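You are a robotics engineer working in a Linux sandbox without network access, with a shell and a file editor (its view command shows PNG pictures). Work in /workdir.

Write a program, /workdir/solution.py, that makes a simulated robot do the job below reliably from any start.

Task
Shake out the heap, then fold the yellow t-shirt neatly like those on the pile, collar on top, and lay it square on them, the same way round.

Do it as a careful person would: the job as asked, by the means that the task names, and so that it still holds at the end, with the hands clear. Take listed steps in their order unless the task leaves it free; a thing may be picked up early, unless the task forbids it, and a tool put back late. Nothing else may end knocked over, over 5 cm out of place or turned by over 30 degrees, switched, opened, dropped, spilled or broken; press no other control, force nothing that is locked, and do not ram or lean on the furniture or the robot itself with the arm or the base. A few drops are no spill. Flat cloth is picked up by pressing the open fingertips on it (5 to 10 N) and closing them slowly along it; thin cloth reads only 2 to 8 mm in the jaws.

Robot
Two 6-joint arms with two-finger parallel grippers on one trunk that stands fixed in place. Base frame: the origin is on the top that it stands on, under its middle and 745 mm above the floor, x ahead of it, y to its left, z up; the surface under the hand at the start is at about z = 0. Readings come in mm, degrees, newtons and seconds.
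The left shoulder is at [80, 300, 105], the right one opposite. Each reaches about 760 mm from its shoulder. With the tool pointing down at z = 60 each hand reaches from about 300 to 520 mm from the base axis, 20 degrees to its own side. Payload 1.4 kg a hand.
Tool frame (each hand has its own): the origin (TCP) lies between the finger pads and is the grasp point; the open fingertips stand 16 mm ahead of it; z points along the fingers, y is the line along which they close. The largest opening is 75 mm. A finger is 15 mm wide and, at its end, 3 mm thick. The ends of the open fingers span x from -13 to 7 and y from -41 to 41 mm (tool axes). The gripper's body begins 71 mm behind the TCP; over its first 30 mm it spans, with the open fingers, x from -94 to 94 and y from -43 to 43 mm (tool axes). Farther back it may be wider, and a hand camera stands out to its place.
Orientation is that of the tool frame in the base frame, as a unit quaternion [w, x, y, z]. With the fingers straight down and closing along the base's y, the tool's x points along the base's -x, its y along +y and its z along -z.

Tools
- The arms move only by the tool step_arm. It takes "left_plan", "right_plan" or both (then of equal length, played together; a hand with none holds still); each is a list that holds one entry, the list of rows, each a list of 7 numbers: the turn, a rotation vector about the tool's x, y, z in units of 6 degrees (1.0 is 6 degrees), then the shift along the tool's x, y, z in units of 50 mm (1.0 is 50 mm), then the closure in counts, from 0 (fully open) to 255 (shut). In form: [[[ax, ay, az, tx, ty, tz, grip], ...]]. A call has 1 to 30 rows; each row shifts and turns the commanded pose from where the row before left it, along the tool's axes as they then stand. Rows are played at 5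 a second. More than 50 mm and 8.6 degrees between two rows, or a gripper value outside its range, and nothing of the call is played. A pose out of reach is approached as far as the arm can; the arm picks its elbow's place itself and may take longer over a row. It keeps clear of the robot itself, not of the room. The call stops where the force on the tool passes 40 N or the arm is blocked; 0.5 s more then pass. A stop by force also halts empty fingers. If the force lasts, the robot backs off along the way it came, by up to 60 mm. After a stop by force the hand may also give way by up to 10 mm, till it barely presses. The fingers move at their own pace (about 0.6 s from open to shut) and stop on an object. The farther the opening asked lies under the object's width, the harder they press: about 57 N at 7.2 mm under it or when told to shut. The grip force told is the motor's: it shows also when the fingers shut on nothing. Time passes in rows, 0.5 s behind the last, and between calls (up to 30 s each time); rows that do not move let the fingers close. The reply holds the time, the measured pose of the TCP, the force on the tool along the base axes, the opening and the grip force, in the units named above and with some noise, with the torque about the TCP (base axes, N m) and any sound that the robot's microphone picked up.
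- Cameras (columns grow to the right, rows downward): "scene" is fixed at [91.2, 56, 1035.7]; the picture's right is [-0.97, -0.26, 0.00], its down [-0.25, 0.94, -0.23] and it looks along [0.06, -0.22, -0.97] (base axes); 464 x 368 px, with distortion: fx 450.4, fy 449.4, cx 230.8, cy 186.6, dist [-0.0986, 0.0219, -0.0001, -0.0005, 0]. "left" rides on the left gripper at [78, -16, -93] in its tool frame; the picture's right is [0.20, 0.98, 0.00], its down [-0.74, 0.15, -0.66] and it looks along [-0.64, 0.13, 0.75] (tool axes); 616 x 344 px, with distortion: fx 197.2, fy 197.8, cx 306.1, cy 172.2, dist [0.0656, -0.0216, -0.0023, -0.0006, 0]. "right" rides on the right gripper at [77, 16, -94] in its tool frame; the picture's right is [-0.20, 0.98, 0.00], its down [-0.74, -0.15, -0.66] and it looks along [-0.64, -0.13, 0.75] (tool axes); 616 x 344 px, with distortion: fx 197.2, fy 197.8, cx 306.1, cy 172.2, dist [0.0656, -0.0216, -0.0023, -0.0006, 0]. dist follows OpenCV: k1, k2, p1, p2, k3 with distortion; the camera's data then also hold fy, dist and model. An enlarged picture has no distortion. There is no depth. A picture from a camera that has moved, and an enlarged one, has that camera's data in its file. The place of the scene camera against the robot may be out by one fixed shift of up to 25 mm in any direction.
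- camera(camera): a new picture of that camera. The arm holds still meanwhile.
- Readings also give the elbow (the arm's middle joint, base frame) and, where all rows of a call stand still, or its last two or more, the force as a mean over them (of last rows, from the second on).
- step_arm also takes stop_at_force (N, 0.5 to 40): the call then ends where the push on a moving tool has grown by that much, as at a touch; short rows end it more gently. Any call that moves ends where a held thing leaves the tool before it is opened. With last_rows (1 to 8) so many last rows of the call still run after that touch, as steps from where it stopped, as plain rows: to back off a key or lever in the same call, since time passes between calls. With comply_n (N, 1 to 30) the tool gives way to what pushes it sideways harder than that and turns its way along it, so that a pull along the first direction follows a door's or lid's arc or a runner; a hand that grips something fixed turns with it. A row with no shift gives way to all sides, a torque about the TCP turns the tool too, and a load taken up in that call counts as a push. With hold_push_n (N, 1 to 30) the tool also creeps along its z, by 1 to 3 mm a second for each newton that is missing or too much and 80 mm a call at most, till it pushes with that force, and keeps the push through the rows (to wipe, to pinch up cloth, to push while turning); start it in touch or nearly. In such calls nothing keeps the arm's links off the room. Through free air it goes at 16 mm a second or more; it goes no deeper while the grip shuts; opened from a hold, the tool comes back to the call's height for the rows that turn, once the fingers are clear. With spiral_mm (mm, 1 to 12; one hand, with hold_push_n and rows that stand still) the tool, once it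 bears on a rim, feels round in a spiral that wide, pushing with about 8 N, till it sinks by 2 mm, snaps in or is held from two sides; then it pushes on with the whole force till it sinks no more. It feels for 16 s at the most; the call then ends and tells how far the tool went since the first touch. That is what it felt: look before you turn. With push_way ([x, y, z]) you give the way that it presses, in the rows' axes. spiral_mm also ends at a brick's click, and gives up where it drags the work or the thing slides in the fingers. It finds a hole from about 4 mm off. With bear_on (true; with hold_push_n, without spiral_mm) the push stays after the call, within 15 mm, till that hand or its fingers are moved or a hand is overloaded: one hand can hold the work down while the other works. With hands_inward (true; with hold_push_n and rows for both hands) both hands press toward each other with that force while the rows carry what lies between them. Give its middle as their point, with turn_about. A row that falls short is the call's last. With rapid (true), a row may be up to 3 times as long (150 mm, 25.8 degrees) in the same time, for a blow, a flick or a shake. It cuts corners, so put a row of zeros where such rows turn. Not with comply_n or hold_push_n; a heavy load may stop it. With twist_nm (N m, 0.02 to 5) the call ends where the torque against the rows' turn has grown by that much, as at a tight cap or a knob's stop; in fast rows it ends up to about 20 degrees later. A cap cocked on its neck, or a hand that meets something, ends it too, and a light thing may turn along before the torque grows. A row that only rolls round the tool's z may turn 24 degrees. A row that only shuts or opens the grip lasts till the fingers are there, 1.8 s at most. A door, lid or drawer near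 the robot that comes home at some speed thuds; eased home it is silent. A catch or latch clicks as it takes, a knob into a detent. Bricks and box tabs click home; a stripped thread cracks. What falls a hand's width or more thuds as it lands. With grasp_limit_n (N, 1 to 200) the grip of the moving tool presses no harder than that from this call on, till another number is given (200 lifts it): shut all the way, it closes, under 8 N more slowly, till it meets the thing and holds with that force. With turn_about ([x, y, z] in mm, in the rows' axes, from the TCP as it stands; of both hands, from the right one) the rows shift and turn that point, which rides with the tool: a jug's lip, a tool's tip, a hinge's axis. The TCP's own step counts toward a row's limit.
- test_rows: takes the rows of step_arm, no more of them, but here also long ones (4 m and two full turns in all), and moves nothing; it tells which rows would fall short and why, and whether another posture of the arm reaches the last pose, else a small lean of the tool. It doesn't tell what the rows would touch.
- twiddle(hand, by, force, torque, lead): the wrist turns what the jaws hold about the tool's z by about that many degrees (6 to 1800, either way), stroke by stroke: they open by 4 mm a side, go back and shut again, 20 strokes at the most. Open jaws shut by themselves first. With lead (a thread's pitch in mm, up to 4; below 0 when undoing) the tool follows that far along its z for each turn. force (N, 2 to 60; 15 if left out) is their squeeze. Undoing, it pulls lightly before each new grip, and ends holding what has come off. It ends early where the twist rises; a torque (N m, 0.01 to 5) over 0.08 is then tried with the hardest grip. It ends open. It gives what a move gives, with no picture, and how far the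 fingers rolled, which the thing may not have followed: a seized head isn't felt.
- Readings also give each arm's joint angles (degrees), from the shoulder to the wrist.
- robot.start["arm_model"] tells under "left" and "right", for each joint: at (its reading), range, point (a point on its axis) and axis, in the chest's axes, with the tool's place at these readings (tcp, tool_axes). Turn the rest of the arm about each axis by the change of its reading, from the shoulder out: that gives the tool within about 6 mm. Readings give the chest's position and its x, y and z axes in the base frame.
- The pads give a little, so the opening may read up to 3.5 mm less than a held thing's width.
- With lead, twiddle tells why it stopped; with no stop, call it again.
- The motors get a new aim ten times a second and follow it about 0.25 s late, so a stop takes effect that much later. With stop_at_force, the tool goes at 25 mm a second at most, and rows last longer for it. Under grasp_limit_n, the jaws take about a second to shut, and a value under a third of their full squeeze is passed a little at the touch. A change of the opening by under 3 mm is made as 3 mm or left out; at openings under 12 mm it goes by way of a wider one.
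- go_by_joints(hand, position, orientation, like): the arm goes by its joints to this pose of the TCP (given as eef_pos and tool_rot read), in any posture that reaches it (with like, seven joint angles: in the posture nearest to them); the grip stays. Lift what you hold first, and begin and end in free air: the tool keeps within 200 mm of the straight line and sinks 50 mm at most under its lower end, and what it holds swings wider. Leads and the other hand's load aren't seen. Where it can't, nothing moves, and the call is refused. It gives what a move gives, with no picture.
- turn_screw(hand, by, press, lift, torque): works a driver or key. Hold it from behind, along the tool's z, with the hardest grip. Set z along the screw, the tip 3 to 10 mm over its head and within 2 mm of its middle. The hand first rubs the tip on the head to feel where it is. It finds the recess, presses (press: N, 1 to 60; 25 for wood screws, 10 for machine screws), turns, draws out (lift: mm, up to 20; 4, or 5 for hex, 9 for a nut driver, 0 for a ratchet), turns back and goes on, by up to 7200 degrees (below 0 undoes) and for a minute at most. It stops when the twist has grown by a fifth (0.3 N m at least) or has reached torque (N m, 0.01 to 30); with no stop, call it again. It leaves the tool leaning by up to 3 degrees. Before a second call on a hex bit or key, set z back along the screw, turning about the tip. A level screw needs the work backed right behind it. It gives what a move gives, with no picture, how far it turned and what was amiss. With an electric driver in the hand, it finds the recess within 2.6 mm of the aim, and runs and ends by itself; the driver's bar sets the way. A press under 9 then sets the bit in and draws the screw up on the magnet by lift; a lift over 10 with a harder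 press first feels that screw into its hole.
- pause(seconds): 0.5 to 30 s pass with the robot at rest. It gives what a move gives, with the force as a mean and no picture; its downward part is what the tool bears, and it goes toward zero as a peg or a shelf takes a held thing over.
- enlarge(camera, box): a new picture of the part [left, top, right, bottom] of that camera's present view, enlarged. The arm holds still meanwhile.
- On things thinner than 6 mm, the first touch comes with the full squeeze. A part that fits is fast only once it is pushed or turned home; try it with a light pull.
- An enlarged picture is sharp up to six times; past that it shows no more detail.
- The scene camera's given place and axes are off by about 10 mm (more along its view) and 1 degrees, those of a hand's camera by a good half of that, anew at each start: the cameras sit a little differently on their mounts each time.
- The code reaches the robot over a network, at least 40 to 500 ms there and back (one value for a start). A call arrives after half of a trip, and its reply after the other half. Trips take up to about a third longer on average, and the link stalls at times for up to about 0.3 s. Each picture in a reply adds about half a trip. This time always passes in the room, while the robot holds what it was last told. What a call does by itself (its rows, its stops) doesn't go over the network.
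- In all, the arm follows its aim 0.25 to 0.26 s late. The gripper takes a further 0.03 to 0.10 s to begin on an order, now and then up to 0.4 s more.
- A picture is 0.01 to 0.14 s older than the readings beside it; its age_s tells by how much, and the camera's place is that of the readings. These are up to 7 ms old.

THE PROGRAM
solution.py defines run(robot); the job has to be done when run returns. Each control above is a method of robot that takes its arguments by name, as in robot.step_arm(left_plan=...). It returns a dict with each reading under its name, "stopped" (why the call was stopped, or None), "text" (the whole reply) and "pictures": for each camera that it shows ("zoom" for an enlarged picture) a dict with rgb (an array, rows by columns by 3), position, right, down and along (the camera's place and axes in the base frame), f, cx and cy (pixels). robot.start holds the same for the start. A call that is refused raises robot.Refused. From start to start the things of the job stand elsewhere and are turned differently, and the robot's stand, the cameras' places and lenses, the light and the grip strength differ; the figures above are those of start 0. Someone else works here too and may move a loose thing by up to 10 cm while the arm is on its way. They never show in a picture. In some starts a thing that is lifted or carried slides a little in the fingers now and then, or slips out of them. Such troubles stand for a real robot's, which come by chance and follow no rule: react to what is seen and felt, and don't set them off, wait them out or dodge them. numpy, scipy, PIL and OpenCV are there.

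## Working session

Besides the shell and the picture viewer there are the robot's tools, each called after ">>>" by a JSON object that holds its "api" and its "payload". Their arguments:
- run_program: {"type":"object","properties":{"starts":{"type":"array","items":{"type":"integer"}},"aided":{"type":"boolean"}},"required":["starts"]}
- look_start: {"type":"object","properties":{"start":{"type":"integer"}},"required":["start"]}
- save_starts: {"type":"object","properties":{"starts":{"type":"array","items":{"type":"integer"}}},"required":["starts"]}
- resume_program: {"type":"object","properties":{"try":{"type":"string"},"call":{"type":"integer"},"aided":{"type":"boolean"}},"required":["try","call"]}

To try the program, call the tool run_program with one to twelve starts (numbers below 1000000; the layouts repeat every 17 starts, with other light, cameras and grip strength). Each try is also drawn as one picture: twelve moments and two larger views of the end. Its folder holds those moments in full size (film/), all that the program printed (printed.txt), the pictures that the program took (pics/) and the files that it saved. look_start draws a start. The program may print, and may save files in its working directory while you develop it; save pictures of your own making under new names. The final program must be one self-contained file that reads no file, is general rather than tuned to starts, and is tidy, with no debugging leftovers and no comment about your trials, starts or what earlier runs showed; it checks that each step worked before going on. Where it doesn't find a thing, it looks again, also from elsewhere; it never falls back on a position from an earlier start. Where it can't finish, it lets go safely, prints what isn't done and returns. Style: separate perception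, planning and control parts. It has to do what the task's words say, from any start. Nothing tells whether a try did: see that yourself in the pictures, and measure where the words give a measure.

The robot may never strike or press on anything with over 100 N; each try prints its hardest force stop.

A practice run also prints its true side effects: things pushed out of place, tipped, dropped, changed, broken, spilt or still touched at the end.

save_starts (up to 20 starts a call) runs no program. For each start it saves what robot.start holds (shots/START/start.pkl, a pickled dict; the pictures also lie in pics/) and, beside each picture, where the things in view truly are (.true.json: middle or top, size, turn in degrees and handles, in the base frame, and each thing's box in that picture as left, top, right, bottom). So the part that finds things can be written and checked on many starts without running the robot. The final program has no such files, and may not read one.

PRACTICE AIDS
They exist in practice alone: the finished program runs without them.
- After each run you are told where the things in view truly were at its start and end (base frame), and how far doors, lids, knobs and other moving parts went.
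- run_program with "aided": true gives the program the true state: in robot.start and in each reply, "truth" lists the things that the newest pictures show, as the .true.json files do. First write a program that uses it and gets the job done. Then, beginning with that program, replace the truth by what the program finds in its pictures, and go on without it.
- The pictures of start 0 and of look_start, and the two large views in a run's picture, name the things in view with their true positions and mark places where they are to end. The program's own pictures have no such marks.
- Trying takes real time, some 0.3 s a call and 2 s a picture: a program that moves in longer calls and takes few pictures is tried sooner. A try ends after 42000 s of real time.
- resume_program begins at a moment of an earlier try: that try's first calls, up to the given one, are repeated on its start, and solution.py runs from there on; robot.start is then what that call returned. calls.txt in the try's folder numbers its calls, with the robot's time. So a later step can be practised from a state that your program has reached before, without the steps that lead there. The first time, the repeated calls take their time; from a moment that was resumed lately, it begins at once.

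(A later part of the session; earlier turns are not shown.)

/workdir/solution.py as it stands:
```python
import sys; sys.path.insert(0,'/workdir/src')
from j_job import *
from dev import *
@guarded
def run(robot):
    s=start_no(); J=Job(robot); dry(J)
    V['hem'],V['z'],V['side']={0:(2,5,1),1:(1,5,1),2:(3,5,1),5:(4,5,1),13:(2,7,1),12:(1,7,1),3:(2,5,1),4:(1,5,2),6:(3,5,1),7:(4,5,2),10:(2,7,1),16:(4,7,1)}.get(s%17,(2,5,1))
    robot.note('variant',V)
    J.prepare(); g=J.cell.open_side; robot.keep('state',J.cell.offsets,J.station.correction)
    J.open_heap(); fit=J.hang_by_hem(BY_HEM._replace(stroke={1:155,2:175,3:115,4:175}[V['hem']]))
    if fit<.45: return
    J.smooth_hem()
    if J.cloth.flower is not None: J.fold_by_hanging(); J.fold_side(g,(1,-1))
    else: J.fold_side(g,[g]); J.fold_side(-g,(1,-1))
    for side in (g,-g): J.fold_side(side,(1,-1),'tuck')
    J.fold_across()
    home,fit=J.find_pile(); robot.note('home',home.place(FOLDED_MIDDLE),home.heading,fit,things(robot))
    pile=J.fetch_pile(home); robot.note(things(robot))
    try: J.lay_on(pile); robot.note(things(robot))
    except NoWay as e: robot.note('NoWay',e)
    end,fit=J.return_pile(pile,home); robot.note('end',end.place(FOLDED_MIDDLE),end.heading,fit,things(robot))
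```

```bash
cd /workdir && cat src/e_arms.py src/f_station.py src/h_moves.py src/dev.py
```

```text
from c_reach import *
# =============================================================================
# Control: the arms
# =============================================================================

OPEN = 75.0


class Arms:
    """Keeps the commanded poses of both hands and plays planned paths."""

    def __init__(self, robot):
        self.robot = robot
        self.cell = Cell()
        self.reading = robot.start
        self.aim = {hand: self.read(hand) for hand in SIDE}
        self.now = {hand: self.true_pose(hand, self.aim[hand], 0.0) for hand in SIDE}
        self.opening = {hand: OPEN for hand in SIDE}

    def read(self, hand):
        """The TCP and the tool's axes as the motors tell them."""
        return (np.array(self.reading[hand + "_eef_pos"]),
                Rotation.from_quat(self.reading[hand + "_tool_rot"], scalar_first=True).as_matrix())

    def true_pose(self, hand, tool, near_spin):
        return pose_from_axes(*offset_tool(hand, *tool, self.cell.offsets[hand]), near_spin)

    def measured(self, hand):
        return self.true_pose(hand, self.read(hand), self.now[hand][3])

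    def set_offsets(self, offsets):
        self.cell.offsets = offsets
        self.now = {hand: self.true_pose(hand, self.aim[hand], self.now[hand][3]) for hand in SIDE}

    def gap(self, hand):
        return self.reading[hand + "_finger_gap"]

    def force(self, hand):
        return np.array(self.reading[hand + "_contact_force"])

    def move(self, keys, pace=70.0, firm=(), opening=None, turn_pace=20.0, **options):
        """Moves the hands through their key poses, `pace` mm a row."""
        paths = self.cell.rows(self.now, keys, firm, pace, turn_pace)
        if paths is None:
            raise Setback(f"no clear path for the {' and '.join(keys)} hand")
        self.play(paths, opening, **options)

    def play(self, paths, opening=None, **options):
        """Plays paths that begin at the present poses; `opening` gives a hand one opening, or one a row."""
        count = len(next(iter(paths.values()))) - 1
        gaps = {hand: np.broadcast_to((opening or {}).get(hand, self.opening[hand]), count) for hand in paths}
        done, restarts = 0, 0
        while done < count:
            part = {hand: np.vstack([self.now[hand], path[done + 1:done + 25]]) for hand, path in paths.items()}
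            played, trouble = self.send(part, {hand: gaps[hand][done:done + 24] for hand in paths}, options)
            done += played
            if trouble and "left the tool" in trouble and restarts < 5:
                restarts += 1
            elif trouble and "stop_at_force" in options:
                return
            elif trouble and "out of reach" in trouble and restarts < 5:
                restarts, done = restarts + 1, done + 1
            elif trouble:
                raise Setback(trouble)

    def send(self, paths, gaps, options):
        """One call of step_arm: gives the number of rows that were played in full, and what cut it short."""
        cuts = np.ceil(spacing(paths, 140.0, 18.0) * 0.8 + 1e-6)
        for path in paths.values():
            turns = Rotation.from_matrix(tool_axes(path))
            cuts = np.maximum.reduce([cuts, np.ceil(np.degrees((turns[:-1].inv() * turns[1:]).magnitude()) / 23.5),
                                      np.ceil(np.linalg.norm(np.diff(path[:, :3], axis=0), axis=1) / 140.0)])
        cuts = cuts[np.cumsum(cuts) <= 30]
        ticks = np.interp(np.arange(cuts.sum() + 1), np.r_[0, np.cumsum(cuts)], np.arange(len(cuts) + 1))
        rows, aims = {}, {}
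        for hand, path in paths.items():
            path = resample(path, ticks)
            points, axes = offset_tool(hand, path[:, :3], tool_axes(path), -self.cell.offsets[hand])
            points[0], axes[0] = self.aim[hand]
            aims[hand], turns = (points[-1], axes[-1]), Rotation.from_matrix(axes)
            rows[hand] = np.c_[(turns[:-1].inv() * turns[1:]).as_rotvec(degrees=True) / 6.0,
                               turns[:-1].inv().apply(np.diff(points, axis=0)) / 50.0,
                               np.round(255 * (1 - np.clip(gaps[hand][ticks[:-1].astype(int)] / OPEN, 0, 1)))]
        every = np.vstack(list(rows.values()))
        if np.linalg.norm(every[:, :3], axis=1).max() > 1.42 or np.linalg.norm(every[:, 3:6], axis=1).max() > 0.99:
            options = dict(options, rapid=True)
        self.reading = self.robot.step_arm(**{hand + "_plan": [part.tolist()] for hand, part in rows.items()}, **options)
        short = [line for line in self.reading["text"].splitlines() if "out of reach" in line]
        trouble = self.reading["stopped"] or (short[0] if short else None)
        played = len(cuts)
        if trouble:
            row = re.search(r"row (\d+)", trouble)
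            played = int(ticks[min(int(row.group(1)), len(ticks) - 1) - 1]) if row else played - 1
        for hand, path in paths.items():
            self.aim[hand] = self.read(hand) if trouble else aims[hand]
            self.now[hand] = self.measured(hand) if trouble else path[played].copy()
            self.opening[hand] = float(gaps[hand][min(played, len(cuts) - 1)])
        return played, trouble

    def grip(self, opening, **options):
        self.play({hand: np.tile(self.now[hand], (2, 1)) for hand in opening}, opening, **options)

    def settle(self, hand):
        """Sets the robot's aim to the pose kept here, from which it has crept while pushing."""
        tcp, axes = self.aim[hand]
        try:
            self.reading = self.robot.go_by_joints(
                hand=hand, position=tcp.tolist(), orientation=Rotation.from_matrix(axes).as_quat(scalar_first=True).tolist(),
                like=self.reading[hand + "_joint angles"])
        except self.robot.Refused as refusal:
            self.robot.note('refused', refusal)  # DEV
            self.aim[hand] = (self.read(hand)[0], axes)
            self.now[hand] = self.true_pose(hand, self.aim[hand], self.now[hand][3])
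from d_calib import *
from e_arms import *
from i_plans import *
# =============================================================================
# Control: looking and calibrating
# =============================================================================

GLANCES = ((380, 320, 90, 40), (360, 310, 105, 45), (380, 280, 45, 20))
SPOTS = ((385, 250, None), (370, 250, -90), (460, 240, 0), (470, 180, None), (430, 110, 80), (480, -40, -40),
         (320, -130, 30), (270, 30, -20), (380, 20, -90))


def park_pose(hand):
    return pose([450.0, 310.0 * SIDE[hand]], 120.0, 0.0, 68.0)


def showing_pose(cell, hand, tip, lean_bearing, camera, other):
    """A pose that shows the fingertips to the camera past the gripper's body, or None."""
    heading = bearing(tip[:2] - foot(hand))
    grid = np.array([(heading + spin, heading + way, size) for spin in range(-90, 91, 30) for way in range(-160, 161, 20)
                     for size in range(30, 81, 8)])
    poses = on_tips(np.c_[np.tile(tip, (len(grid), 1)), grid[:, 0], (grid[:, 2] * direction(grid[:, 1])).T])
    sight = np.einsum("nij,i->nj", tool_axes(poses), unit(camera - tip))
    clear = np.degrees(np.arccos(-sight[:, 2])) > np.where(sight[:, 0] < -0.2, 62, 50)
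    lowest = (cell.obstacle(hand, poses)[0][:, 3:8, 2] - BALL_RADII[3:8]).min(1)
    fine = clear & (lowest > tip[2] + 25) & (cell.strain(hand, poses, other) < 0.5)
    fine &= cell.strain(hand, poses - 65 * UP, other) < 0.5
    cost = grid[:, 2] / 20 + abs(grid[:, 1] - heading - lean_bearing) / 50 + abs(grid[:, 0] - heading) / 120
    return poses[fine][cost[fine].argmin()] if fine.any() else None


class Station:
    """The robot's senses and its basic moves."""

    def __init__(self, robot):
        self.robot = robot
        self.arms = Arms(robot)
        self.cell = self.arms.cell
        self.correction = (np.eye(3), np.zeros(3))

    def scene(self):
        return View(self.robot.camera(camera="scene")["pictures"]["scene"], *self.correction)

    def zoom(self, scene, middle, scale):
        half = scene.size / scale / 2
        middle = np.clip(middle, half, scene.size - half)
        box = [int(round(v)) for v in (*(middle - half), *(middle + half))]
        return View(self.robot.enlarge(camera="scene", box=box)["pictures"]["zoom"], *self.correction)

    def look(self, colour=yellow, z=4.0, scale=3.2):
        """The shirt of that colour as it lies at height z, from the scene picture and enlarged tiles of it."""
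        scene = self.scene()
        pixels = scene.pixels(np.pad(Cloth(TableMap([scene], z), colour).outline, ((0, 0), (0, 1)), constant_values=z))
        low, high = np.maximum(pixels.min(0) - 6, 0), np.minimum(pixels.max(0) + 6, scene.size)
        counts = np.ceil((high - low) / (scene.size / scale - 3)).astype(int)
        tiles = [self.zoom(scene, low + (high - low) * (np.array(tile) + 0.5) / counts, scale) for tile in np.ndindex(*counts)]
        return Cloth(TableMap([scene, *tiles], z), colour)

    def hand_view(self, hand):
        tcp, axes = self.arms.read(hand)
        true_tcp, true_axes = offset_tool(hand, tcp, axes, self.cell.offsets[hand])
        turn = true_axes @ axes.T
        return View(self.robot.camera(camera=hand)["pictures"][hand], turn, true_tcp - turn @ tcp)

    def spot_pile(self):
        """Glances to both sides with the hand cameras; gives the hand on the pile's side and about where the pile is."""
        for x, y, spin, way in GLANCES:
            self.travel({hand: np.array([x, y * side, 150, spin * side, *(60 * direction(way * side))])
                         for hand, side in SIDE.items()})
            found = {hand: pink_patch(self.hand_view(hand), PILE_TOP + 20) for hand in SIDE}
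            self.robot.note('spotted', found)  # DEV
            hand = max(found, key=lambda hand: found[hand][0])
            if found[hand][0] > 3000:
                way = found[hand][1] - foot(hand)
                return hand, foot(hand) + np.clip(np.linalg.norm(way), 300, 400) * unit(way)
        raise Setback("the pile is nowhere to be seen")

    def travel(self, targets, height=130.0, opening=None):
        """Brings empty hands to new poses over the top of what lies on the table."""
        legs = self.cell.route(self.arms.now, targets, height)
        if legs is None:
            raise Setback(f"no clear path for the {' and '.join(targets)} hand")
        for paths in legs:
            self.arms.play(paths, opening)

    def park(self, hands=tuple(SIDE)):
        away = {hand: park_pose(hand) for hand in hands if abs(self.arms.now[hand] - park_pose(hand)).max() > 25}
        if away:
            self.travel(away)

    def stand_clear(self, hand):
        """Takes both hands away from the pile while it stands before this one."""
        self.travel({hand: pose([300, 480 * SIDE[hand]], 170, 40 * SIDE[hand], 20), OTHER[hand]: park_pose(OTHER[hand])}, 170)

    def view_from_above(self, hand, point):
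        for target in viewing_poses(self.cell, hand, point):
            if self.cell.route(self.arms.now, {hand: target}, 190):
                self.travel({hand: target}, 190, {hand: OPEN})
                return self.hand_view(hand)
        raise NoWay("the hand's camera cannot get over the pile")

    def touch_table(self, hand):
        """Lowers the shut fingers until they meet the table; gives the tool as the motors tell it there."""
        above = self.arms.now[hand] - (tips_of(self.arms.now[hand])[2] - 34) * UP
        if self.arms.now[hand][2] > above[2] + 10:
            self.arms.move({hand: [above]}, pace=20.0, firm=[0])
        self.arms.play({hand: above - np.linspace(0, tips_of(above)[2] + 16, 12)[:, None] * UP}, stop_at_force=6)
        tcp, axes = self.arms.read(hand)
        felt = self.arms.reading["stopped"] and tcp[2] + FINGERTIP * axes[2, 2] < 30
        return (tcp, axes) if felt else None

    def calibrate(self, pile):
        """Shows the fingertips to the scene camera and touches the table with them, clear of shirt and pile."""
        self.park()
        scene = self.scene()
        cloth = Cloth(TableMap([scene]))
        sightings, touches = [], []
        for hand, side in SIDE.items():
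            other = self.cell.obstacle(OTHER[hand], self.arms.now[OTHER[hand]])
            for x, y, way in SPOTS:
                spot = np.array([x, y * side])
                bare = lookup(cloth.inside, spot) < -85
                tip = np.array([*spot, (36.0 if way is None else 70.0) if bare else 150.0])
                if way is None:
                    target = on_tips(pose(spot, tip[2], bearing(spot - foot(hand)), 6.0)) if bare else None
                else:
                    target = showing_pose(self.cell, hand, tip, way * side, scene.position, other)
                if target is None:
                    continue
                balls = self.cell.obstacle(hand, target)[0]
                over = np.maximum(lookup(cloth.inside, balls) + 30, PILE_RADIUS - np.linalg.norm(balls[:, :2] - pile, axis=1))
                if bare and ((balls[:, 2] - BALL_RADII < 100) & (over + BALL_RADII > 0))[:-1].any():
                    bare, tip[2], target = False, 150.0, target + (150.0 - tip[2]) * UP
                try:
                    self.travel({hand: target}, opening={hand: 0.0})
                    if way is not None and scene.shows(tip, 4):
                        tcp, axes = self.arms.read(hand)
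                        zoom = self.zoom(scene, scene.pixels(tip), 4.5)
                        pixel = find_fingertips(zoom, tcp, axes)
                        self.robot.keep('tip', hand, zoom, (tcp, axes), pixel)  # DEV
                        if pixel is not None:
                            sightings.append((hand, (tcp, axes), zoom.rays(pixel)[0]))
                    tool = self.touch_table(hand) if bare else None
                    if tool is not None:
                        touches.append((hand, tool))
                except Setback:
                    self.robot.note('calib setback', hand, x, y)  # DEV
                    continue
            self.park([hand])
        offsets, self.correction, misses = fit_calibration(scene, sightings, touches)
        self.robot.keep('calib', scene, sightings, touches)  # DEV
        self.robot.note('calib', len(sightings), len(touches), np.degrees(offsets['left']), np.degrees(offsets['right']), misses)  # DEV
        self.arms.set_offsets(offsets)
from f_station import *
# =============================================================================
# Control: handling the cloth and the pile
# =============================================================================

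EMPTY_GAP, ONE_LAYER_GAP = 0.4, 1.0
PILE_PRESS = 20.0


def stiffness(hand, point):
    """How many newtons the fingertips press for each mm that they are aimed below the table."""
    return np.interp(np.linalg.norm(point[:2] - foot(hand)), [170, 260, 350, 450, 560], [4.5, 2.8, 2.4, 1.8, 1.0])


class Handler:
    """Pinches cloth, and hangs, lays and carries it; slides the pile."""

    def __init__(self, station):
        self.station, self.arms, self.cell = station, station.arms, station.cell

    def empty(self, hands, least=EMPTY_GAP):
        return [hand for hand in hands if self.arms.gap(hand) < least]

    def press(self, poses, force, opening):
        """Sets the open fingertips down at these poses, pressing with about that force."""
        arms = self.arms
        arms.play({hand: np.array([arms.now[hand], (arms.now[hand] + p) / 2, p + 10 * UP, p - force / stiffness(hand, p) * UP])
                   for hand, p in poses.items()}, opening)
        amiss = {hand: force - arms.force(hand)[2] for hand in poses}
        further = {hand: arms.now[hand] - np.array([[0], [min(0.7 * lack / stiffness(hand, poses[hand]), 8)]]) * UP
                   for hand, lack in amiss.items() if not -10 < lack < 5}
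        if further:
            arms.play(further)

    def pinch(self, grips, closed):
        """Closes the fingers along the table; a hand that stays empty tries again, harder and farther in."""
        arms, hands = self.arms, list(grips)
        for force, inward in ((12, 0), (16, 6), (19, 13)):
            opening = {hand: grips[hand].opening + inward for hand in hands}
            landing = {hand: grips[hand].landing(closed[hand]) - np.r_[inward * grips[hand].outward, np.zeros(4)] for hand in hands}
            if inward:
                arms.play({hand: np.array([arms.now[hand], closed[hand] + 20 * UP, p + 35 * UP]) for hand, p in landing.items()})
                arms.grip(opening)
            self.press(landing, force, opening)
            sweep = np.array([0, 0.4, 0.65, 0.85, 0.97, 0.99, 1.0])[:, None]
            arms.play({hand: arms.now[hand] + sweep * (closed[hand] - grips[hand].landing(closed[hand]) - 0.5 * UP) for hand in hands},
                      {hand: opening[hand] * np.array([0.85, 0.62, 0.4, 0.18, 0, 0]) for hand in hands})
            self.station.robot.note('pinched', {h: tips_of(arms.measured(h)) - np.r_[grips[h].point, 0] for h in hands})  # DEV
            hands = self.empty(hands, ONE_LAYER_GAP)
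            if not hands:
                return
        if self.empty(hands):
            raise Missed("the fingers did not catch the cloth")

    def hover(self, poses, opening):
        """Brings the hands over these poses, if they can get there."""
        for rise in (60, 40):
            up = self.cell.rows({**self.arms.now, **poses}, {hand: [p + rise * UP] for hand, p in poses.items()}, (), 80, 20)
            legs = up and self.cell.route(self.arms.now, {hand: up[hand][-1] for hand in poses}, 135)
            if legs:
                for paths in legs:
                    self.arms.play(paths, opening)
                return True
        return False

    def take(self, ways):
        """Makes the pinch of the first of these ways that the hands can get to, and gives that way."""
        for way in ways:
            grips, closed = way[:2]
            if self.hover({hand: grip.landing(closed[hand]) for hand, grip in grips.items()},
                          {hand: grip.opening for hand, grip in grips.items()}):
                self.station.robot.note('take', closed, {h: p[-1] for h, p in way[2].items()})  # DEV
                self.pinch(grips, closed)
                return way
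        raise NoWay("the hands cannot get to the cloth")

    def roll_out(self, scoop):
        """A scoop in reverse: one finger holds the cloth down, and the other strokes outward over it."""
        arms, hand = self.arms, "left" if scoop.point[1] > 0 else "right"
        for _, closed in sorted((found[0] for found in pinches(self.cell, arms.now, {hand: scoop}) if found), key=lambda way: way[0]):
            if self.hover(closed, {hand: 0.0}):
                self.press(closed, 5, None)
                shares = np.array([0, 0.17, 0.38, 0.62, 0.86, 1.0])
                arms.play({hand: arms.now[hand] + shares[:, None] * (scoop.landing(closed[hand]) - closed[hand])},
                          {hand: scoop.opening * np.array([0.25, 0.5, 0.75, 1, 1])})
                return self.draw_off({hand: scoop.outward}, 0)

    def draw_off(self, ways, stroke=42):
        arms = self.arms
        for length in range(stroke, -1, -7):
            keys = {hand: arms.now[hand] + np.r_[length * way, np.zeros(4)] + np.array([[0.2], [45]]) * UP for hand, way in ways.items()}
            paths = self.cell.rows(arms.now, keys, (), 22.0, 20.0)
            if paths:
                self.station.robot.note('stroke', length)  # DEV
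                return arms.play(paths)
        arms.play({hand: arms.now[hand] + np.array([[0], [12], [25]]) * UP for hand in ways})

    def let_go(self, ways):
        """Opens the fingers a little, and strokes the pinched cloth flat by drawing them off the given ways."""
        slipped = self.empty(ways)
        self.arms.grip({hand: 14 + self.arms.gap(hand) for hand in ways})
        self.draw_off(ways)
        if slipped:
            self.station.robot.note('SLIPPED', slipped)  # DEV

    def carry(self, moves, pace=40.0):
        """Makes one move, or two at once."""
        _, _, paths, courses = self.take(carries(self.cell, self.arms.now, moves, pace))
        self.arms.play(paths)
        self.let_go({hand: unit(course[-1, :2] - course[-2, :2]) for hand, course in courses.items()})

    def stretch(self, hang, widest):
        """Draws the raised hands apart until the cloth is taut."""
        hang.span = widest
        self.arms.move(sequence(hang.aloft(565, HANG_HEIGHT)), pace=10, stop_at_force=7)
        left, right = (tips_of(self.arms.measured(hand)) for hand in SIDE)
        hang.span = np.linalg.norm(left - right) - 12

    def shake_out(self, pairs, lay):
        """Holds the cloth up by the first pair of grips that can be made, shakes it and lays it out."""
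        _, _, paths, hang = self.take(way for grips in pairs for way in lifts(self.cell, self.arms.now, grips, lay.widest))
        self.arms.play(paths)
        if lay.widest:
            self.stretch(hang, lay.widest)
        self.station.robot.note('span', hang.span)  # DEV
        self.arms.play(hang.laying(self.arms.now, lay))
        self.let_go({hand: direction(lay.stroke * side) for hand, side in SIDE.items()})

    def slide(self, hand, path):
        """Presses the open fingers on the pile and takes it along the path, making up for the arm's give."""
        arms = self.arms
        self.station.travel({hand: path[0] + 60 * UP}, 190, {hand: OPEN})
        arms.play({hand: np.linspace(arms.now[hand], path[0], 4)})
        arms.play({hand: np.vstack([np.tile(path[0], (7, 1)), path])}, hold_push_n=PILE_PRESS)
        for _ in range(2):
            lag = path[-1, :2] - arms.measured(hand)[:2]
            if np.linalg.norm(lag) > 10:
                self.push_by(hand, lag)
        self.push_by(hand, arms.measured(hand)[:2] - arms.now[hand][:2])
        arms.play({hand: arms.now[hand] + np.array([[0], [15], [40], [65]]) * UP})
        self.station.robot.note('crept', arms.read(hand)[0] - arms.aim[hand][0])  # DEV
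        arms.settle(hand)
        self.station.robot.note('settled', arms.read(hand)[0] - arms.aim[hand][0])  # DEV

    def push_by(self, hand, shift):
        shares = np.linspace(0, 1, 2 + int(np.linalg.norm(shift) / 15))[:, None]
        self.arms.play({hand: self.arms.now[hand] + shares * np.r_[shift, np.zeros(4)]}, hold_push_n=PILE_PRESS)
import os,time,json,pickle,sys,traceback
import numpy as np
np.set_printoptions(precision=1,suppress=True,linewidth=220)
def start_no():
    import re
    return int(re.search(r'start(\d+)',os.getcwd()).group(1))
class Log:
    """wraps robot: logs every call to log.txt"""
    def __init__(s,robot):
        s._r=robot; s.start=robot.start; s.Refused=robot.Refused; s.t0=time.time(); s.n=0; s.f=open('log.txt','w'); s.truth=robot.start.get('truth'); s.recs=open('recs.pkl','wb')
    def note(s,*a):
        print('#',*a,file=s.f,flush=True)
    def keep(s,*a):
        with open('keep.pkl','ab') as f: pickle.dump((s.n,)+a,f)
    def show(s,name,rgb,marks=(),lines=()):
        import cv2
        im=np.ascontiguousarray(rgb[120:,420:1380][::-1,::-1,::-1]); cv2.imwrite(f'map_{s.n:03d}_{name}.png',im)
        with open('maps.pkl','ab') as f: pickle.dump((f'map_{s.n:03d}_{name}.png',marks,lines,s.truth),f)
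    def __getattr__(s,name):
        fn=getattr(s._r,name)
        def call(**kw):
            r=fn(**kw); s.n+=1
            o=f"{s.n} {name} real={time.time()-s.t0:.0f} t={r.get('time_s')} "+' '.join(f'{k}={len(v[0]) if k.endswith("plan") else v}' for k,v in kw.items())
            for h in ('left','right'):
                if h+'_plan' in kw and h+'_eef_pos' in r:
                    o+=f" | {h[0]} {np.round(r[h+'_eef_pos'],1).tolist()} F={np.round(r[h+'_contact_force']).astype(int).tolist()} gap={r[h+'_finger_gap']}"
            if r.get('stopped'): o+=' STOP '+r['stopped'][:90]
            ex=[l for l in r['text'].split('\n') if not l.startswith(('left_','right_','left joints','right joints','hardest','stops so','chest','time_s','taken','stopped')) and 'times' not in l]
            if ex: o+=' TEXT '+'; '.join(ex)
            if r.get('truth') and r.get('pictures'):
                s.truth=r['truth']
                for t in r['truth']:
                    if 'yellow' in t['name']: o+=f" TRUE own={np.array(t['own_corners']).astype(int).tolist()} neck={np.array(t['neck']).astype(int).tolist()} open={t['lies_open']} top={t['top_z']}"
            print(o,file=s.f,flush=True)
            pickle.dump((s.n,name,kw,{k:v for k,v in r.items() if k!='pictures'}),s.recs); s.recs.flush()
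            return r
        return call
    def shirt(s):
        return [t for t in s.truth if 'yellow' in t['name']][0]
def guarded(fn):
    def run(robot):
        r=Log(robot)
        try: fn(r)
        except Exception: r.note(traceback.format_exc())
        print(' '*2500)
    return run
def stream(f):
    f=open(f,'rb'); o=[]
    while True:
        try:o.append(pickle.load(f))
        except EOFError: return o
def dry(J):
    """in a dry run, the looks give a made-up shirt near the expected place"""
    if 'tmp' not in os.getcwd(): return
    sys.path.insert(0,'/workdir/tmp'); import lm,j_job as j
    rng=np.random.default_rng(start_no()); g=lm.side_of(start_no())
    t=[t for t in J.station.robot.start['truth'] if 'pink' in t['name']] or [dict(centre=[55,583],yaw=-104)]; home=j.Frame(np.array(t[0]['centre'][:2]),t[0]['yaw']+90,j.FOLDED_MIDDLE)
    def jog(F,k=1): return j.Frame(F.place([200,0])+rng.normal(0,8*k,2),F.heading+rng.normal(0,2.5*k),[200,0])
    def locate(name,points,guess,*a):
        J.station.park(); J.frame=jog(guess,.2 if a else 1); J.cloth=lm.synth(points if name in ('cuff','half') else j.pattern([k for k in (1,-1) if (points[:,1]*k).max()<120]),J.frame,g>0 and name=='hem'); J.station.robot.note('located',name); return .95
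    def look_at_pile(name,c,z,guess): J.station.stand_clear(J.pile_hand); return jog(guess),.9
    J.locate=locate; J.look_at_pile=look_at_pile
    import f_station; j.pink_patch=f_station.pink_patch=lambda v,z=0:(2e4*(v.position[1]*g>0),home.place(j.FOLDED_MIDDLE)); j.find_pile=lambda *a:(home,.9)
def things(robot):
    return [(t['name'][7:10],t['centre'][:2],t.get('yaw')) for t in robot.truth or []]
```

```bash
cd /workdir && cat tmp/e1.py tmp/e5.py tmp/lm.py tmp/ed.py tmp/sum.sh tmp/dry.sh; ls runs | tail -15; for s in 1 5 7 10; do echo == $s; grep -n -B3 "STOP" runs/018_start$s/log.txt | grep -v "stop_at_force" | tail -6 | cut -c1-420; done
```

```text
import sys; sys.path.insert(0,'tmp'); sys.path.insert(0,'src')
from lm import *
from c_reach import *
C=Cell()
for s,n in ((0,87),(1,112),(5,78),(6,124),(8,75),(9,128),(11,110),(14,102),(16,108)):
    R=stream(f'runs/017_start{s}/recs.pkl'); C.open_side=side_of(s)
    r=[x for x in R if x[0]==n][0][3]; prev=[x for x in R if x[0]<n and 'left_eef_pos' in x[3]][-1][3]
    for nm,rr in (('before',prev),('after',r)):
        B={};o=''
        for h in SIDE:
            p=np.array(rr[h+'_eef_pos']);A=Rotation.from_quat(rr[h+'_tool_rot'],scalar_first=True).as_matrix()
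            a,room=joint_angles(h,p,A); B[h]=linkage(h,a)[2]
            o+=f" {pose_from_axes(p,A,0).round().astype(int).tolist()} j4={np.degrees(a[3]):.0f} cl={C.clearance(h,B[h]):.0f}"
        G=np.linalg.norm(B['left'][:,None]-B['right'],axis=-1)-BALL_RADII[:,None]-BALL_RADII
        print(s,nm,o,round(G.min()),[int(v) for v in np.unravel_index(G.argmin(),G.shape)])
import sys; sys.path.insert(0,'tmp'); sys.path.insert(0,'src')
from lm import *
from c_reach import *
def terms(hand,balls):
    grip = balls[..., HAND_BALLS, :]
    x, y, z = grip[..., 0], grip[..., 1], grip[..., 2]
    base = np.array([*foot(hand), 105.0])
    upper = balls[..., :1, :] - base
    share = np.clip(((grip - base) * upper).sum(-1) / (upper**2).sum(-1), 0, 1)
    beyond_plate = np.maximum(abs(np.stack([x, abs(y), z], -1) - [60.0, 300.0, 0.0]) - [36.0, 100.0, 20.0], 0)
    T=np.array([np.linalg.norm(grip - base - share[..., None] * upper, axis=-1) - 72.0,
            np.hypot(np.hypot(x - 60.0, abs(y) - 300.0), np.maximum(z - 105.0, 0)) - 76.0,
            np.linalg.norm(beyond_plate, axis=-1) - 38.0,
            np.hypot(np.maximum(np.hypot(x, y) - 55.0, 0), np.maximum(z - 30.0, 0)) - 35.0]) - HAND_RADII
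    return T
for s,n in ((1,112),(11,110),(14,102),(16,108)):
    R=stream(f'runs/017_start{s}/recs.pkl'); r=[x for x in R if x[0]==n][0][3]
    h='right'; p=np.array(r[h+'_eef_pos']);A=Rotation.from_quat(r[h+'_tool_rot'],scalar_first=True).as_matrix(); a=joint_angles(h,p,A)[0]; B=linkage(h,a)[2]
    print(s,np.degrees(a).round(),terms(h,B).round().astype(int).tolist(),B[3:8].round().astype(int).tolist())
# smallest own clearances and arm gaps that passed
o=[];g=[]
for d in glob.glob('runs/01[3-7]_*'):
    for x in stream(d+'/recs.pkl'):
        r=x[3]
        if x[1]!='step_arm' or r['stopped'] or 'out of reach' in r['text']: continue
        B={}
        for h in SIDE:
            B[h]=linkage(h,joint_angles(h,np.array(r[h+'_eef_pos']),Rotation.from_quat(r[h+'_tool_rot'],scalar_first=True).as_matrix())[0])[2]; o.append(terms(h,B[h]))
        g.append(np.linalg.norm(B['left'][:,None]-B['right'],axis=-1)-BALL_RADII[:,None]-BALL_RADII)
print(np.min(o,0).round()); g=np.min(g,0); print(np.minimum(g,g.T).round().astype(int))
import pickle
for s in range(34):
    try: st=pickle.load(open(f'shots/{s}/start.pkl','rb'))
    except Exception: continue
    v=View(st['pictures']['scene']); k=side_of(s); P=Frame([395,255*k],0 if k>0 else 186,FOLDED_MIDDLE).place(FOLDED); Q=Frame([175,0],0).place(pattern())+[22,0]
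    print(s,k,round(v.shows(np.c_[P,np.full(len(P),46)]).mean(),2),round(v.shows(np.c_[Q,np.full(len(Q),4)]).mean(),2),end='; ')
import sys,glob,time; sys.path.insert(0,'/workdir/src')
from g_shirt import *
from dev import stream
class T: pass
def load(f):
    t=T(); t.rgb=np.zeros(MAP_SHAPE+(3,),np.uint8); t.rgb[120:,420:1380]=cv2.imread(f)[::-1,::-1,::-1]; t.seen=ndimage.binary_closing(t.rgb.max(-1)>0,iterations=2); return t
def each(pat,names=None):
    for d in sorted(glob.glob('/workdir/runs/'+pat),key=lambda r:(r.split('_')[0],int(r.split('start')[-1].split('_')[0]))):
        try: M=stream(d+'/maps.pkl')
        except FileNotFoundError: continue
        for f,marks,lines,truth in M:
            if names and f[8:-4] not in names: continue
            y=[t for t in truth or [] if 'yellow' in t['name']]
            yield d.split('/')[-1]+' '+f[4:-4],load(d+'/'+f),y[0] if y else None
class Sheet:
    def __init__(s,sc=.5,box=(60,640,-380,380)): s.ims=[]; s.sc=sc; s.box=box
    def add(s,rgb,text='',pts=(),pts2=(),box=None):
        x0,x1,y0,y1=[int(v) for v in (box if box is not None else s.box)]; P=400
        im=np.pad(rgb,((P,P),(P,P),(0,0)))[x0+140+P:x1+140+P,y0+900+P:y1+900+P][::-1,::-1,::-1]
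        im=cv2.resize(np.ascontiguousarray(im),None,fx=s.sc,fy=s.sc,interpolation=cv2.INTER_AREA if s.sc<1 else cv2.INTER_CUBIC)
        for q,c,r in ((pts,(0,0,255),1),(pts2,(255,0,0),3)):
            for p in q: cv2.circle(im,(int((y1-p[1]-.5)*s.sc),int((x1-p[0]-.5)*s.sc)),r,c,-1)
        for k,t in enumerate(text.split('\n')): cv2.putText(im,t,(3,14+14*k),0,.45,(0,0,200),1)
        s.ims.append(im)
    def save(s,cols=4,name='a'):
        h=max(i.shape[0] for i in s.ims); w=max(i.shape[1] for i in s.ims); ims=[np.pad(i,((0,h-i.shape[0]),(0,w-i.shape[1]),(0,0))) for i in s.ims]
        while len(ims)%cols: ims.append(ims[0]*0)
        cv2.imwrite(f'/workdir/tmp/{name}.png',np.vstack([np.hstack(ims[i:i+cols]) for i in range(0,len(ims),cols)]))
import json,pickle
def picture(f):
    p={k:(np.array(v) if isinstance(v,list) else v) for k,v in json.load(open(f[:-4]+'.json')).items()}; p['rgb']=cv2.imread(f)[...,::-1]; return p
def side_of(s): return 1 if s%17 in (3,4,6,7,9,10,14,16) else -1
def synth(points,F,flower=False):
    t=T(); t.rgb=np.full(MAP_SHAPE+(3,),150,np.uint8); t.seen=np.ones(MAP_SHAPE,bool)
    cv2.fillPoly(t.rgb,[(F.place(points)-MAP_ORIGIN)[:,::-1].round().astype(np.int32)],(240,200,50))
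    if flower: cv2.circle(t.rgb,tuple(int(v) for v in (F.place(FLOWER)-MAP_ORIGIN)[::-1]),35,(90,110,230),-1)
    return Cloth(t)
np.set_printoptions(precision=1,suppress=True,linewidth=200)
def explain(C,now,paths,every=2):
    from c_reach import joint_angles,tool_axes,linkage,BALL_RADII,JOINT_LIMITS
    n=len(next(iter(paths.values())))
    for k in range(0,n,every):
        o=''; B={}; bad=False
        for h in SIDE:
            p=paths[h][k] if h in paths else now[h]; a,room=joint_angles(h,p[:3],tool_axes(p)); B[h]=linkage(h,a)[2]; d=np.degrees(a); m=np.minimum(d-JOINT_LIMITS[0],JOINT_LIMITS[1]-d)
            cl=C.clearance(h,B[h]); bad|=min(m.min(),room,cl)<0
            o+=f" {p.round().astype(int).tolist()} j{m.argmin()+1}:{m.min():.0f} rm{room:.0f} cl{cl:.0f} |"
        G=np.linalg.norm(B['left'][:,None]-B['right'],axis=-1)-BALL_RADII[:,None]-BALL_RADII
        if bad or G.min()<20 or k==0 or k>=n-every: print(k,o,round(G.min()),[int(v) for v in np.unravel_index(G.argmin(),G.shape)])
def sub(f,a,b):
    f='/workdir/src/'+f+'.py'; s=open(f).read(); assert s.count(a)==1,(f,a,s.count(a)); open(f,'w').write(s.replace(a,b))
def part(f,a,b,new):
    f='/workdir/src/'+f+'.py'; s=open(f).read(); i=s.index(a); j=s.index(b,i) if b else len(s); open(f,'w').write(s[:i]+new+s[j:])
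# sum.sh RUN [regex]
for d in $(ls -d /workdir/runs/$1_* | sort -t t -k3 -n); do echo "== ${d##*/}"; grep -E "${2:-STOP|SLIP|Setback|NoWay|Error|Refused|reach}" $d/log.txt | grep -v "stop_at_force\|raise \|left the tool" | cut -c1-${3:-260}; done
cd /workdir; a=("$@"); n=$(( (${#a[@]}+1)/2 )); (python tmp/fake.py ${a[@]:0:n} > tmp/o1.txt 2>&1 & python tmp/fake.py ${a[@]:n} > tmp/o2.txt 2>&1; wait); cat tmp/o1.txt tmp/o2.txt | cut -c1-330
017_start6
017_start8
017_start9
018_start0
018_start1
018_start10
018_start12
018_start13
018_start16
018_start2
018_start3
018_start4
018_start5
018_start6
018_start7
== 1
65-58 step_arm real=643 t=99.3 left_plan=15 right_plan=15 rapid=True | l [535.6, -37.8, 465.8] F=[-3, 2, -2] gap=2.1 | r [547.2, -218.8, 453.0] F=[-2, 0, -2] gap=1.9
--
128-# located side [96.6  9.2] 0.8 0.82 71599.0
129-106 step_arm real=1963 t=184.1 left_plan=11 right_plan=11 rapid=True | l [122.9, 79.8, 79.1] F=[-1, 2, -1] gap=43.4 | r [123.9, -79.0, 76.3] F=[-1, 0, 1] gap=43.2
130-# take {'left': array([ 147.2,   76.4,   16.9, -116.2,   -4.5,  -20.1]), 'right': array([134.8, -69.4,  16.1, 126.8, -17.7,  31.7])} {'left': array([458.4,  87.8,  35.7, -98.2,  -4. , -27.7]), 'right': array([477.7, -59.9,  34.9, 126.8,  -2.4,  33.2])}
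131:107 step_arm real=1985 t=185.6 left_plan=3 right_plan=3 rapid=True | l [123.9, 78.4, 23.0] F=[0, 2, 5] gap=43.4 | r [122.3, -79.1, 21.4] F=[0, -5, 12] gap=43.4 STOP stopped in row 3 (right hand): the force on the tool passed its limit at 44 N (the reading
== 5
44-41 step_arm real=117 t=69.9 right_plan=2 | r [387.1, -31.0, 44.9] F=[-2, -1, 0] gap=0.0
--
59-52 step_arm real=974 t=112.4 left_plan=21 right_plan=21 rapid=True | l [215.0, 204.5, 18.3] F=[-1, -2, 8] gap=1.8 | r [217.1, -251.1, 20.6] F=[-1, 0, 1] gap=1.9
60-53 step_arm real=1003 t=113.6 left_plan=1 right_plan=1 | l [215.5, 208.9, 19.6] F=[1, -1, 8] gap=15.6 | r [215.6, -251.8, 21.1] F=[-1, 0, 0] gap=15.9
61-# stroke 42
62:54 step_arm real=1042 t=114.9 left_plan=4 right_plan=4 rapid=True | l [217.6, 210.1, 18.2] F=[4, -5, 17] gap=15.7 | r [198.9, -276.9, 22.0] F=[0, 0, 1] gap=15.9 STOP stopped in row 3 (left hand): the force on the tool passed its limit at 50 N (the readings
== 7
35-32 step_arm real=61 t=42.6 right_plan=10 rapid=True | r [469.6, -183.3, 53.0] F=[-4, -1, 0] gap=0.0
--
115-# located side [309.1 220.8] -94.2 0.57 72655.0
116-93 step_arm real=2122 t=160.8 left_plan=11 right_plan=11 rapid=True | l [392.6, 200.9, 88.8] F=[-1, 0, 1] gap=43.2 | r [215.1, 202.6, 78.0] F=[0, 1, 1] gap=43.0
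117-# take {'left': array([369.1, 193.7,  16.9, -40.2,  12.2, -16.6]), 'right': array([230.5, 192. ,  16.1,  58.8,  22.8,  28.3])} {'left': array([ 350.7, -157.9,   32.8,  -40.2,   -8. ,  -40.4]), 'right': array([ 211.8, -169.4,   34.3,   85.8,    3.3,   43.9])}
118:94 step_arm real=2148 t=162.1 left_plan=3 right_plan=3 | l [393.4, 200.4, 37.6] F=[0, 0, -1] gap=43.2 | r [214.3, 202.7, 28.3] F=[0, -1, 3] gap=43.0 STOP stopped in row 3 (right hand): the force on the tool passed its limit at 40 N (the reading
== 10
37-34 step_arm real=84 t=57.0 right_plan=2 | r [421.8, -117.7, 45.1] F=[0, 1, 1] gap=0.0
--
43-39 enlarge real=95 t=None camera=scene box=[114, 225, 259, 340] TRUE own=[[170, 49, 2], [199, -38, 2], [230, -65, 1], [188, 114, 1]] neck=[333, 12, 2] open=0.2 top=73.0
44-40 step_arm real=111 t=67.6 left_plan=12 right_plan=12 rapid=True | l [157.2, 115.4, 74.6] F=[-1, 0, 2] gap=42.2 | r [230.2, -70.3, 77.7] F=[-2, -1, 0] gap=42.2
45-# take {'left': array([ 152. ,  112.8,   16.9, -103.1,   -4.5,  -19.5]), 'right': array([232.6, -70.9,  16.7, -18.4, -26.6,   8.8])} {'left': array([549.4, 219.6, 454.2, -79.3,  98.1, -22.1]), 'right': array([549.6,  33.6, 455.6, -41.4, 103.1, -32.8])}
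46:41 step_arm real=185 t=69.3 left_plan=3 right_plan=3 | l [157.2, 115.0, 27.0] F=[0, 1, 4] gap=42.2 | r [228.8, -69.0, 25.9] F=[-1, 0, 0] gap=42.2 STOP stopped in row 3 (left hand): the force on the tool passed its limit at 48 N (the readings
```

```bash
cd /workdir && cat tmp/maps.py tmp/fake.py; ls runs/018_start5 runs/018_start5/film; cat runs/018_start5/calls.txt | tail -5
```

```text
# maps.py RUNGLOB [namepattern] [cols] [scale] [x0 x1 y0 y1]
import sys,glob,fnmatch; sys.path.insert(0,'/workdir/src')
from b_sight import *
from dev import stream
a=sys.argv; pats=(a[2] if len(a)>2 else '*').split(','); cols=int(a[3]) if len(a)>3 else 4; sc=float(a[4]) if len(a)>4 else .5
x0,x1,y0,y1=map(int,a[5:9]) if len(a)>5 else (60,640,-380,380)
ds=[]
for g in a[1].split(','): ds+=sorted(glob.glob('/workdir/tmp/'+g if g[0] in 'fs' else f'/workdir/runs/{g}' + ('' if 'start' in g else '_*')),key=lambda r:int(r.split('start')[-1].split('_')[0]))
def px(p): return (int((y1-p[1])*sc),int((x1-p[0])*sc))
ims=[]
for d in ds:
    try: M=stream(d+'/maps.pkl')
    except FileNotFoundError: continue
    if pats==['last']: M=M[-1:]
    for f,marks,lines,truth in M:
        if pats!=['last'] and not any(fnmatch.fnmatch(f,f'*{p}*') for p in pats): continue
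        im=cv2.imread(d+'/'+f); X=700; Y=480
        im=cv2.resize(im[X-x1:X-x0,Y-y1:Y-y0],None,fx=sc,fy=sc,interpolation=cv2.INTER_AREA if sc<1 else cv2.INTER_CUBIC)
        for l in lines[1:]: cv2.polylines(im,[np.array([px(p) for p in l])],True,(255,0,255),1)
        for p in marks: cv2.circle(im,px(p),2,(0,0,255),-1)
        tx=d.split('start')[-1]+' '+f[4:-4]
        for t in truth or []:
            if 'yellow' in t['name']:
                tx+=f" {t['lies_open']}"
                for p,n in zip(t['own_corners']+[t['neck']],'hiBAN'): u=px(p); cv2.putText(im,n,(u[0]-4,u[1]+4),0,.4,(200,0,0),1)
        cv2.putText(im,tx,(3,14),0,.5,(0,0,255),1); ims.append(im)
while len(ims)%cols: ims.append(ims[0]*0)
cv2.imwrite('/workdir/tmp/a.png',np.vstack([np.hstack(ims[i:i+cols]) for i in range(0,len(ims),cols)]))
import sys,os,pickle,json,time,importlib.util,numpy as np
from scipy.spatial.transform import Rotation
class Fake:
    class Refused(Exception): pass
    def __init__(s,n):
        n=n if os.path.exists(f'/workdir/shots/{n}') else n%17
        s.start=pickle.load(open(f'/workdir/shots/{n}/start.pkl','rb')); s.start['truth']=json.load(open(f'/workdir/shots/{n}/pics/000_scene.true.json'))['things']; s.r=dict(s.start); s.r['text']=''
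    def step_arm(s,rapid=False,**kw):
        s.r=dict(s.r); s.r['pictures']={}; s.r['stopped']=None
        for h in ('left','right'):
            if h+'_plan' not in kw: continue
            p=np.array(s.r[h+'_eef_pos']);R=Rotation.from_quat(s.r[h+'_tool_rot'],scalar_first=True); rows=np.array(kw[h+'_plan'][0]); assert len(rows)<=30
            for w in rows:
                assert np.linalg.norm(w[:3])*6<=8.6*(3 if rapid else 1) and np.linalg.norm(w[3:6])<=(3 if rapid else 1),w
                p=p+R.apply(w[3:6]*50);R=R*Rotation.from_rotvec(w[:3]*6,degrees=True)
            if 'stop_at_force' in kw and (p+R.apply([0,0,16]))[2]<0: p[2]-=(p+R.apply([0,0,16]))[2]-1; s.r['stopped']='stopped in row 3'
            s.r[h+'_eef_pos']=p.tolist();s.r[h+'_tool_rot']=R.as_quat(scalar_first=True).tolist();s.r[h+'_finger_gap']=max(4,round(75*(1-w[6]/255),1))
            s.r[h+'_contact_force']=[0,0,max(0,3*(-(p+R.apply([0,0,16]))[2]))]
        s.r['time_s']=round(s.r['time_s']+0.6+0.2*len(rows),1); return s.r
    def go_by_joints(s,**k): return s.r
    def pause(s,seconds): return s.r
    def camera(s,camera): return dict(text='',stopped=None,truth=s.start['truth'],pictures={camera:s.start['pictures'][camera]})
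    def enlarge(s,camera,box): return dict(text='',stopped=None,truth=s.start['truth'],pictures={'zoom':s.start['pictures'][camera]})
if __name__=='__main__':
    sp=importlib.util.spec_from_file_location('sol','/workdir/solution.py');m=importlib.util.module_from_spec(sp);sp.loader.exec_module(m)
    for n in map(int,sys.argv[1:]):
        d=f'/workdir/tmp/f_start{n}';os.system('rm -rf '+d);os.makedirs(d,exist_ok=True);os.chdir(d);f=Fake(n);t=time.time()
        so=sys.stdout;sys.stdout=open('out.txt','w');m.run(f);sys.stdout=so
        L=open('log.txt').read(); print(n,'sim',f.r['time_s'],'cpu',round(time.time()-t,1),[l.strip()[:110] for l in L.strip().split('\n') if 'solution.py' in l or 'Error' in l or 'etback' in l])
runs/018_start5:
calls.txt
film
film.png
keep.pkl
log.txt
pics
printed.txt
recs.pkl
solution.py

runs/018_start5/film:
00_0s.png
01_10s.png
02_17s.png
03_29s.png
04_43s.png
05_49s.png
06_60s.png
07_66s.png
08_77s.png
09_97s.png
10_107s.png
11_115s.png
50 99.9 s step_arm
51 107.0 s step_arm
52 112.4 s step_arm
53 113.6 s step_arm
54 114.9 s step_arm
```

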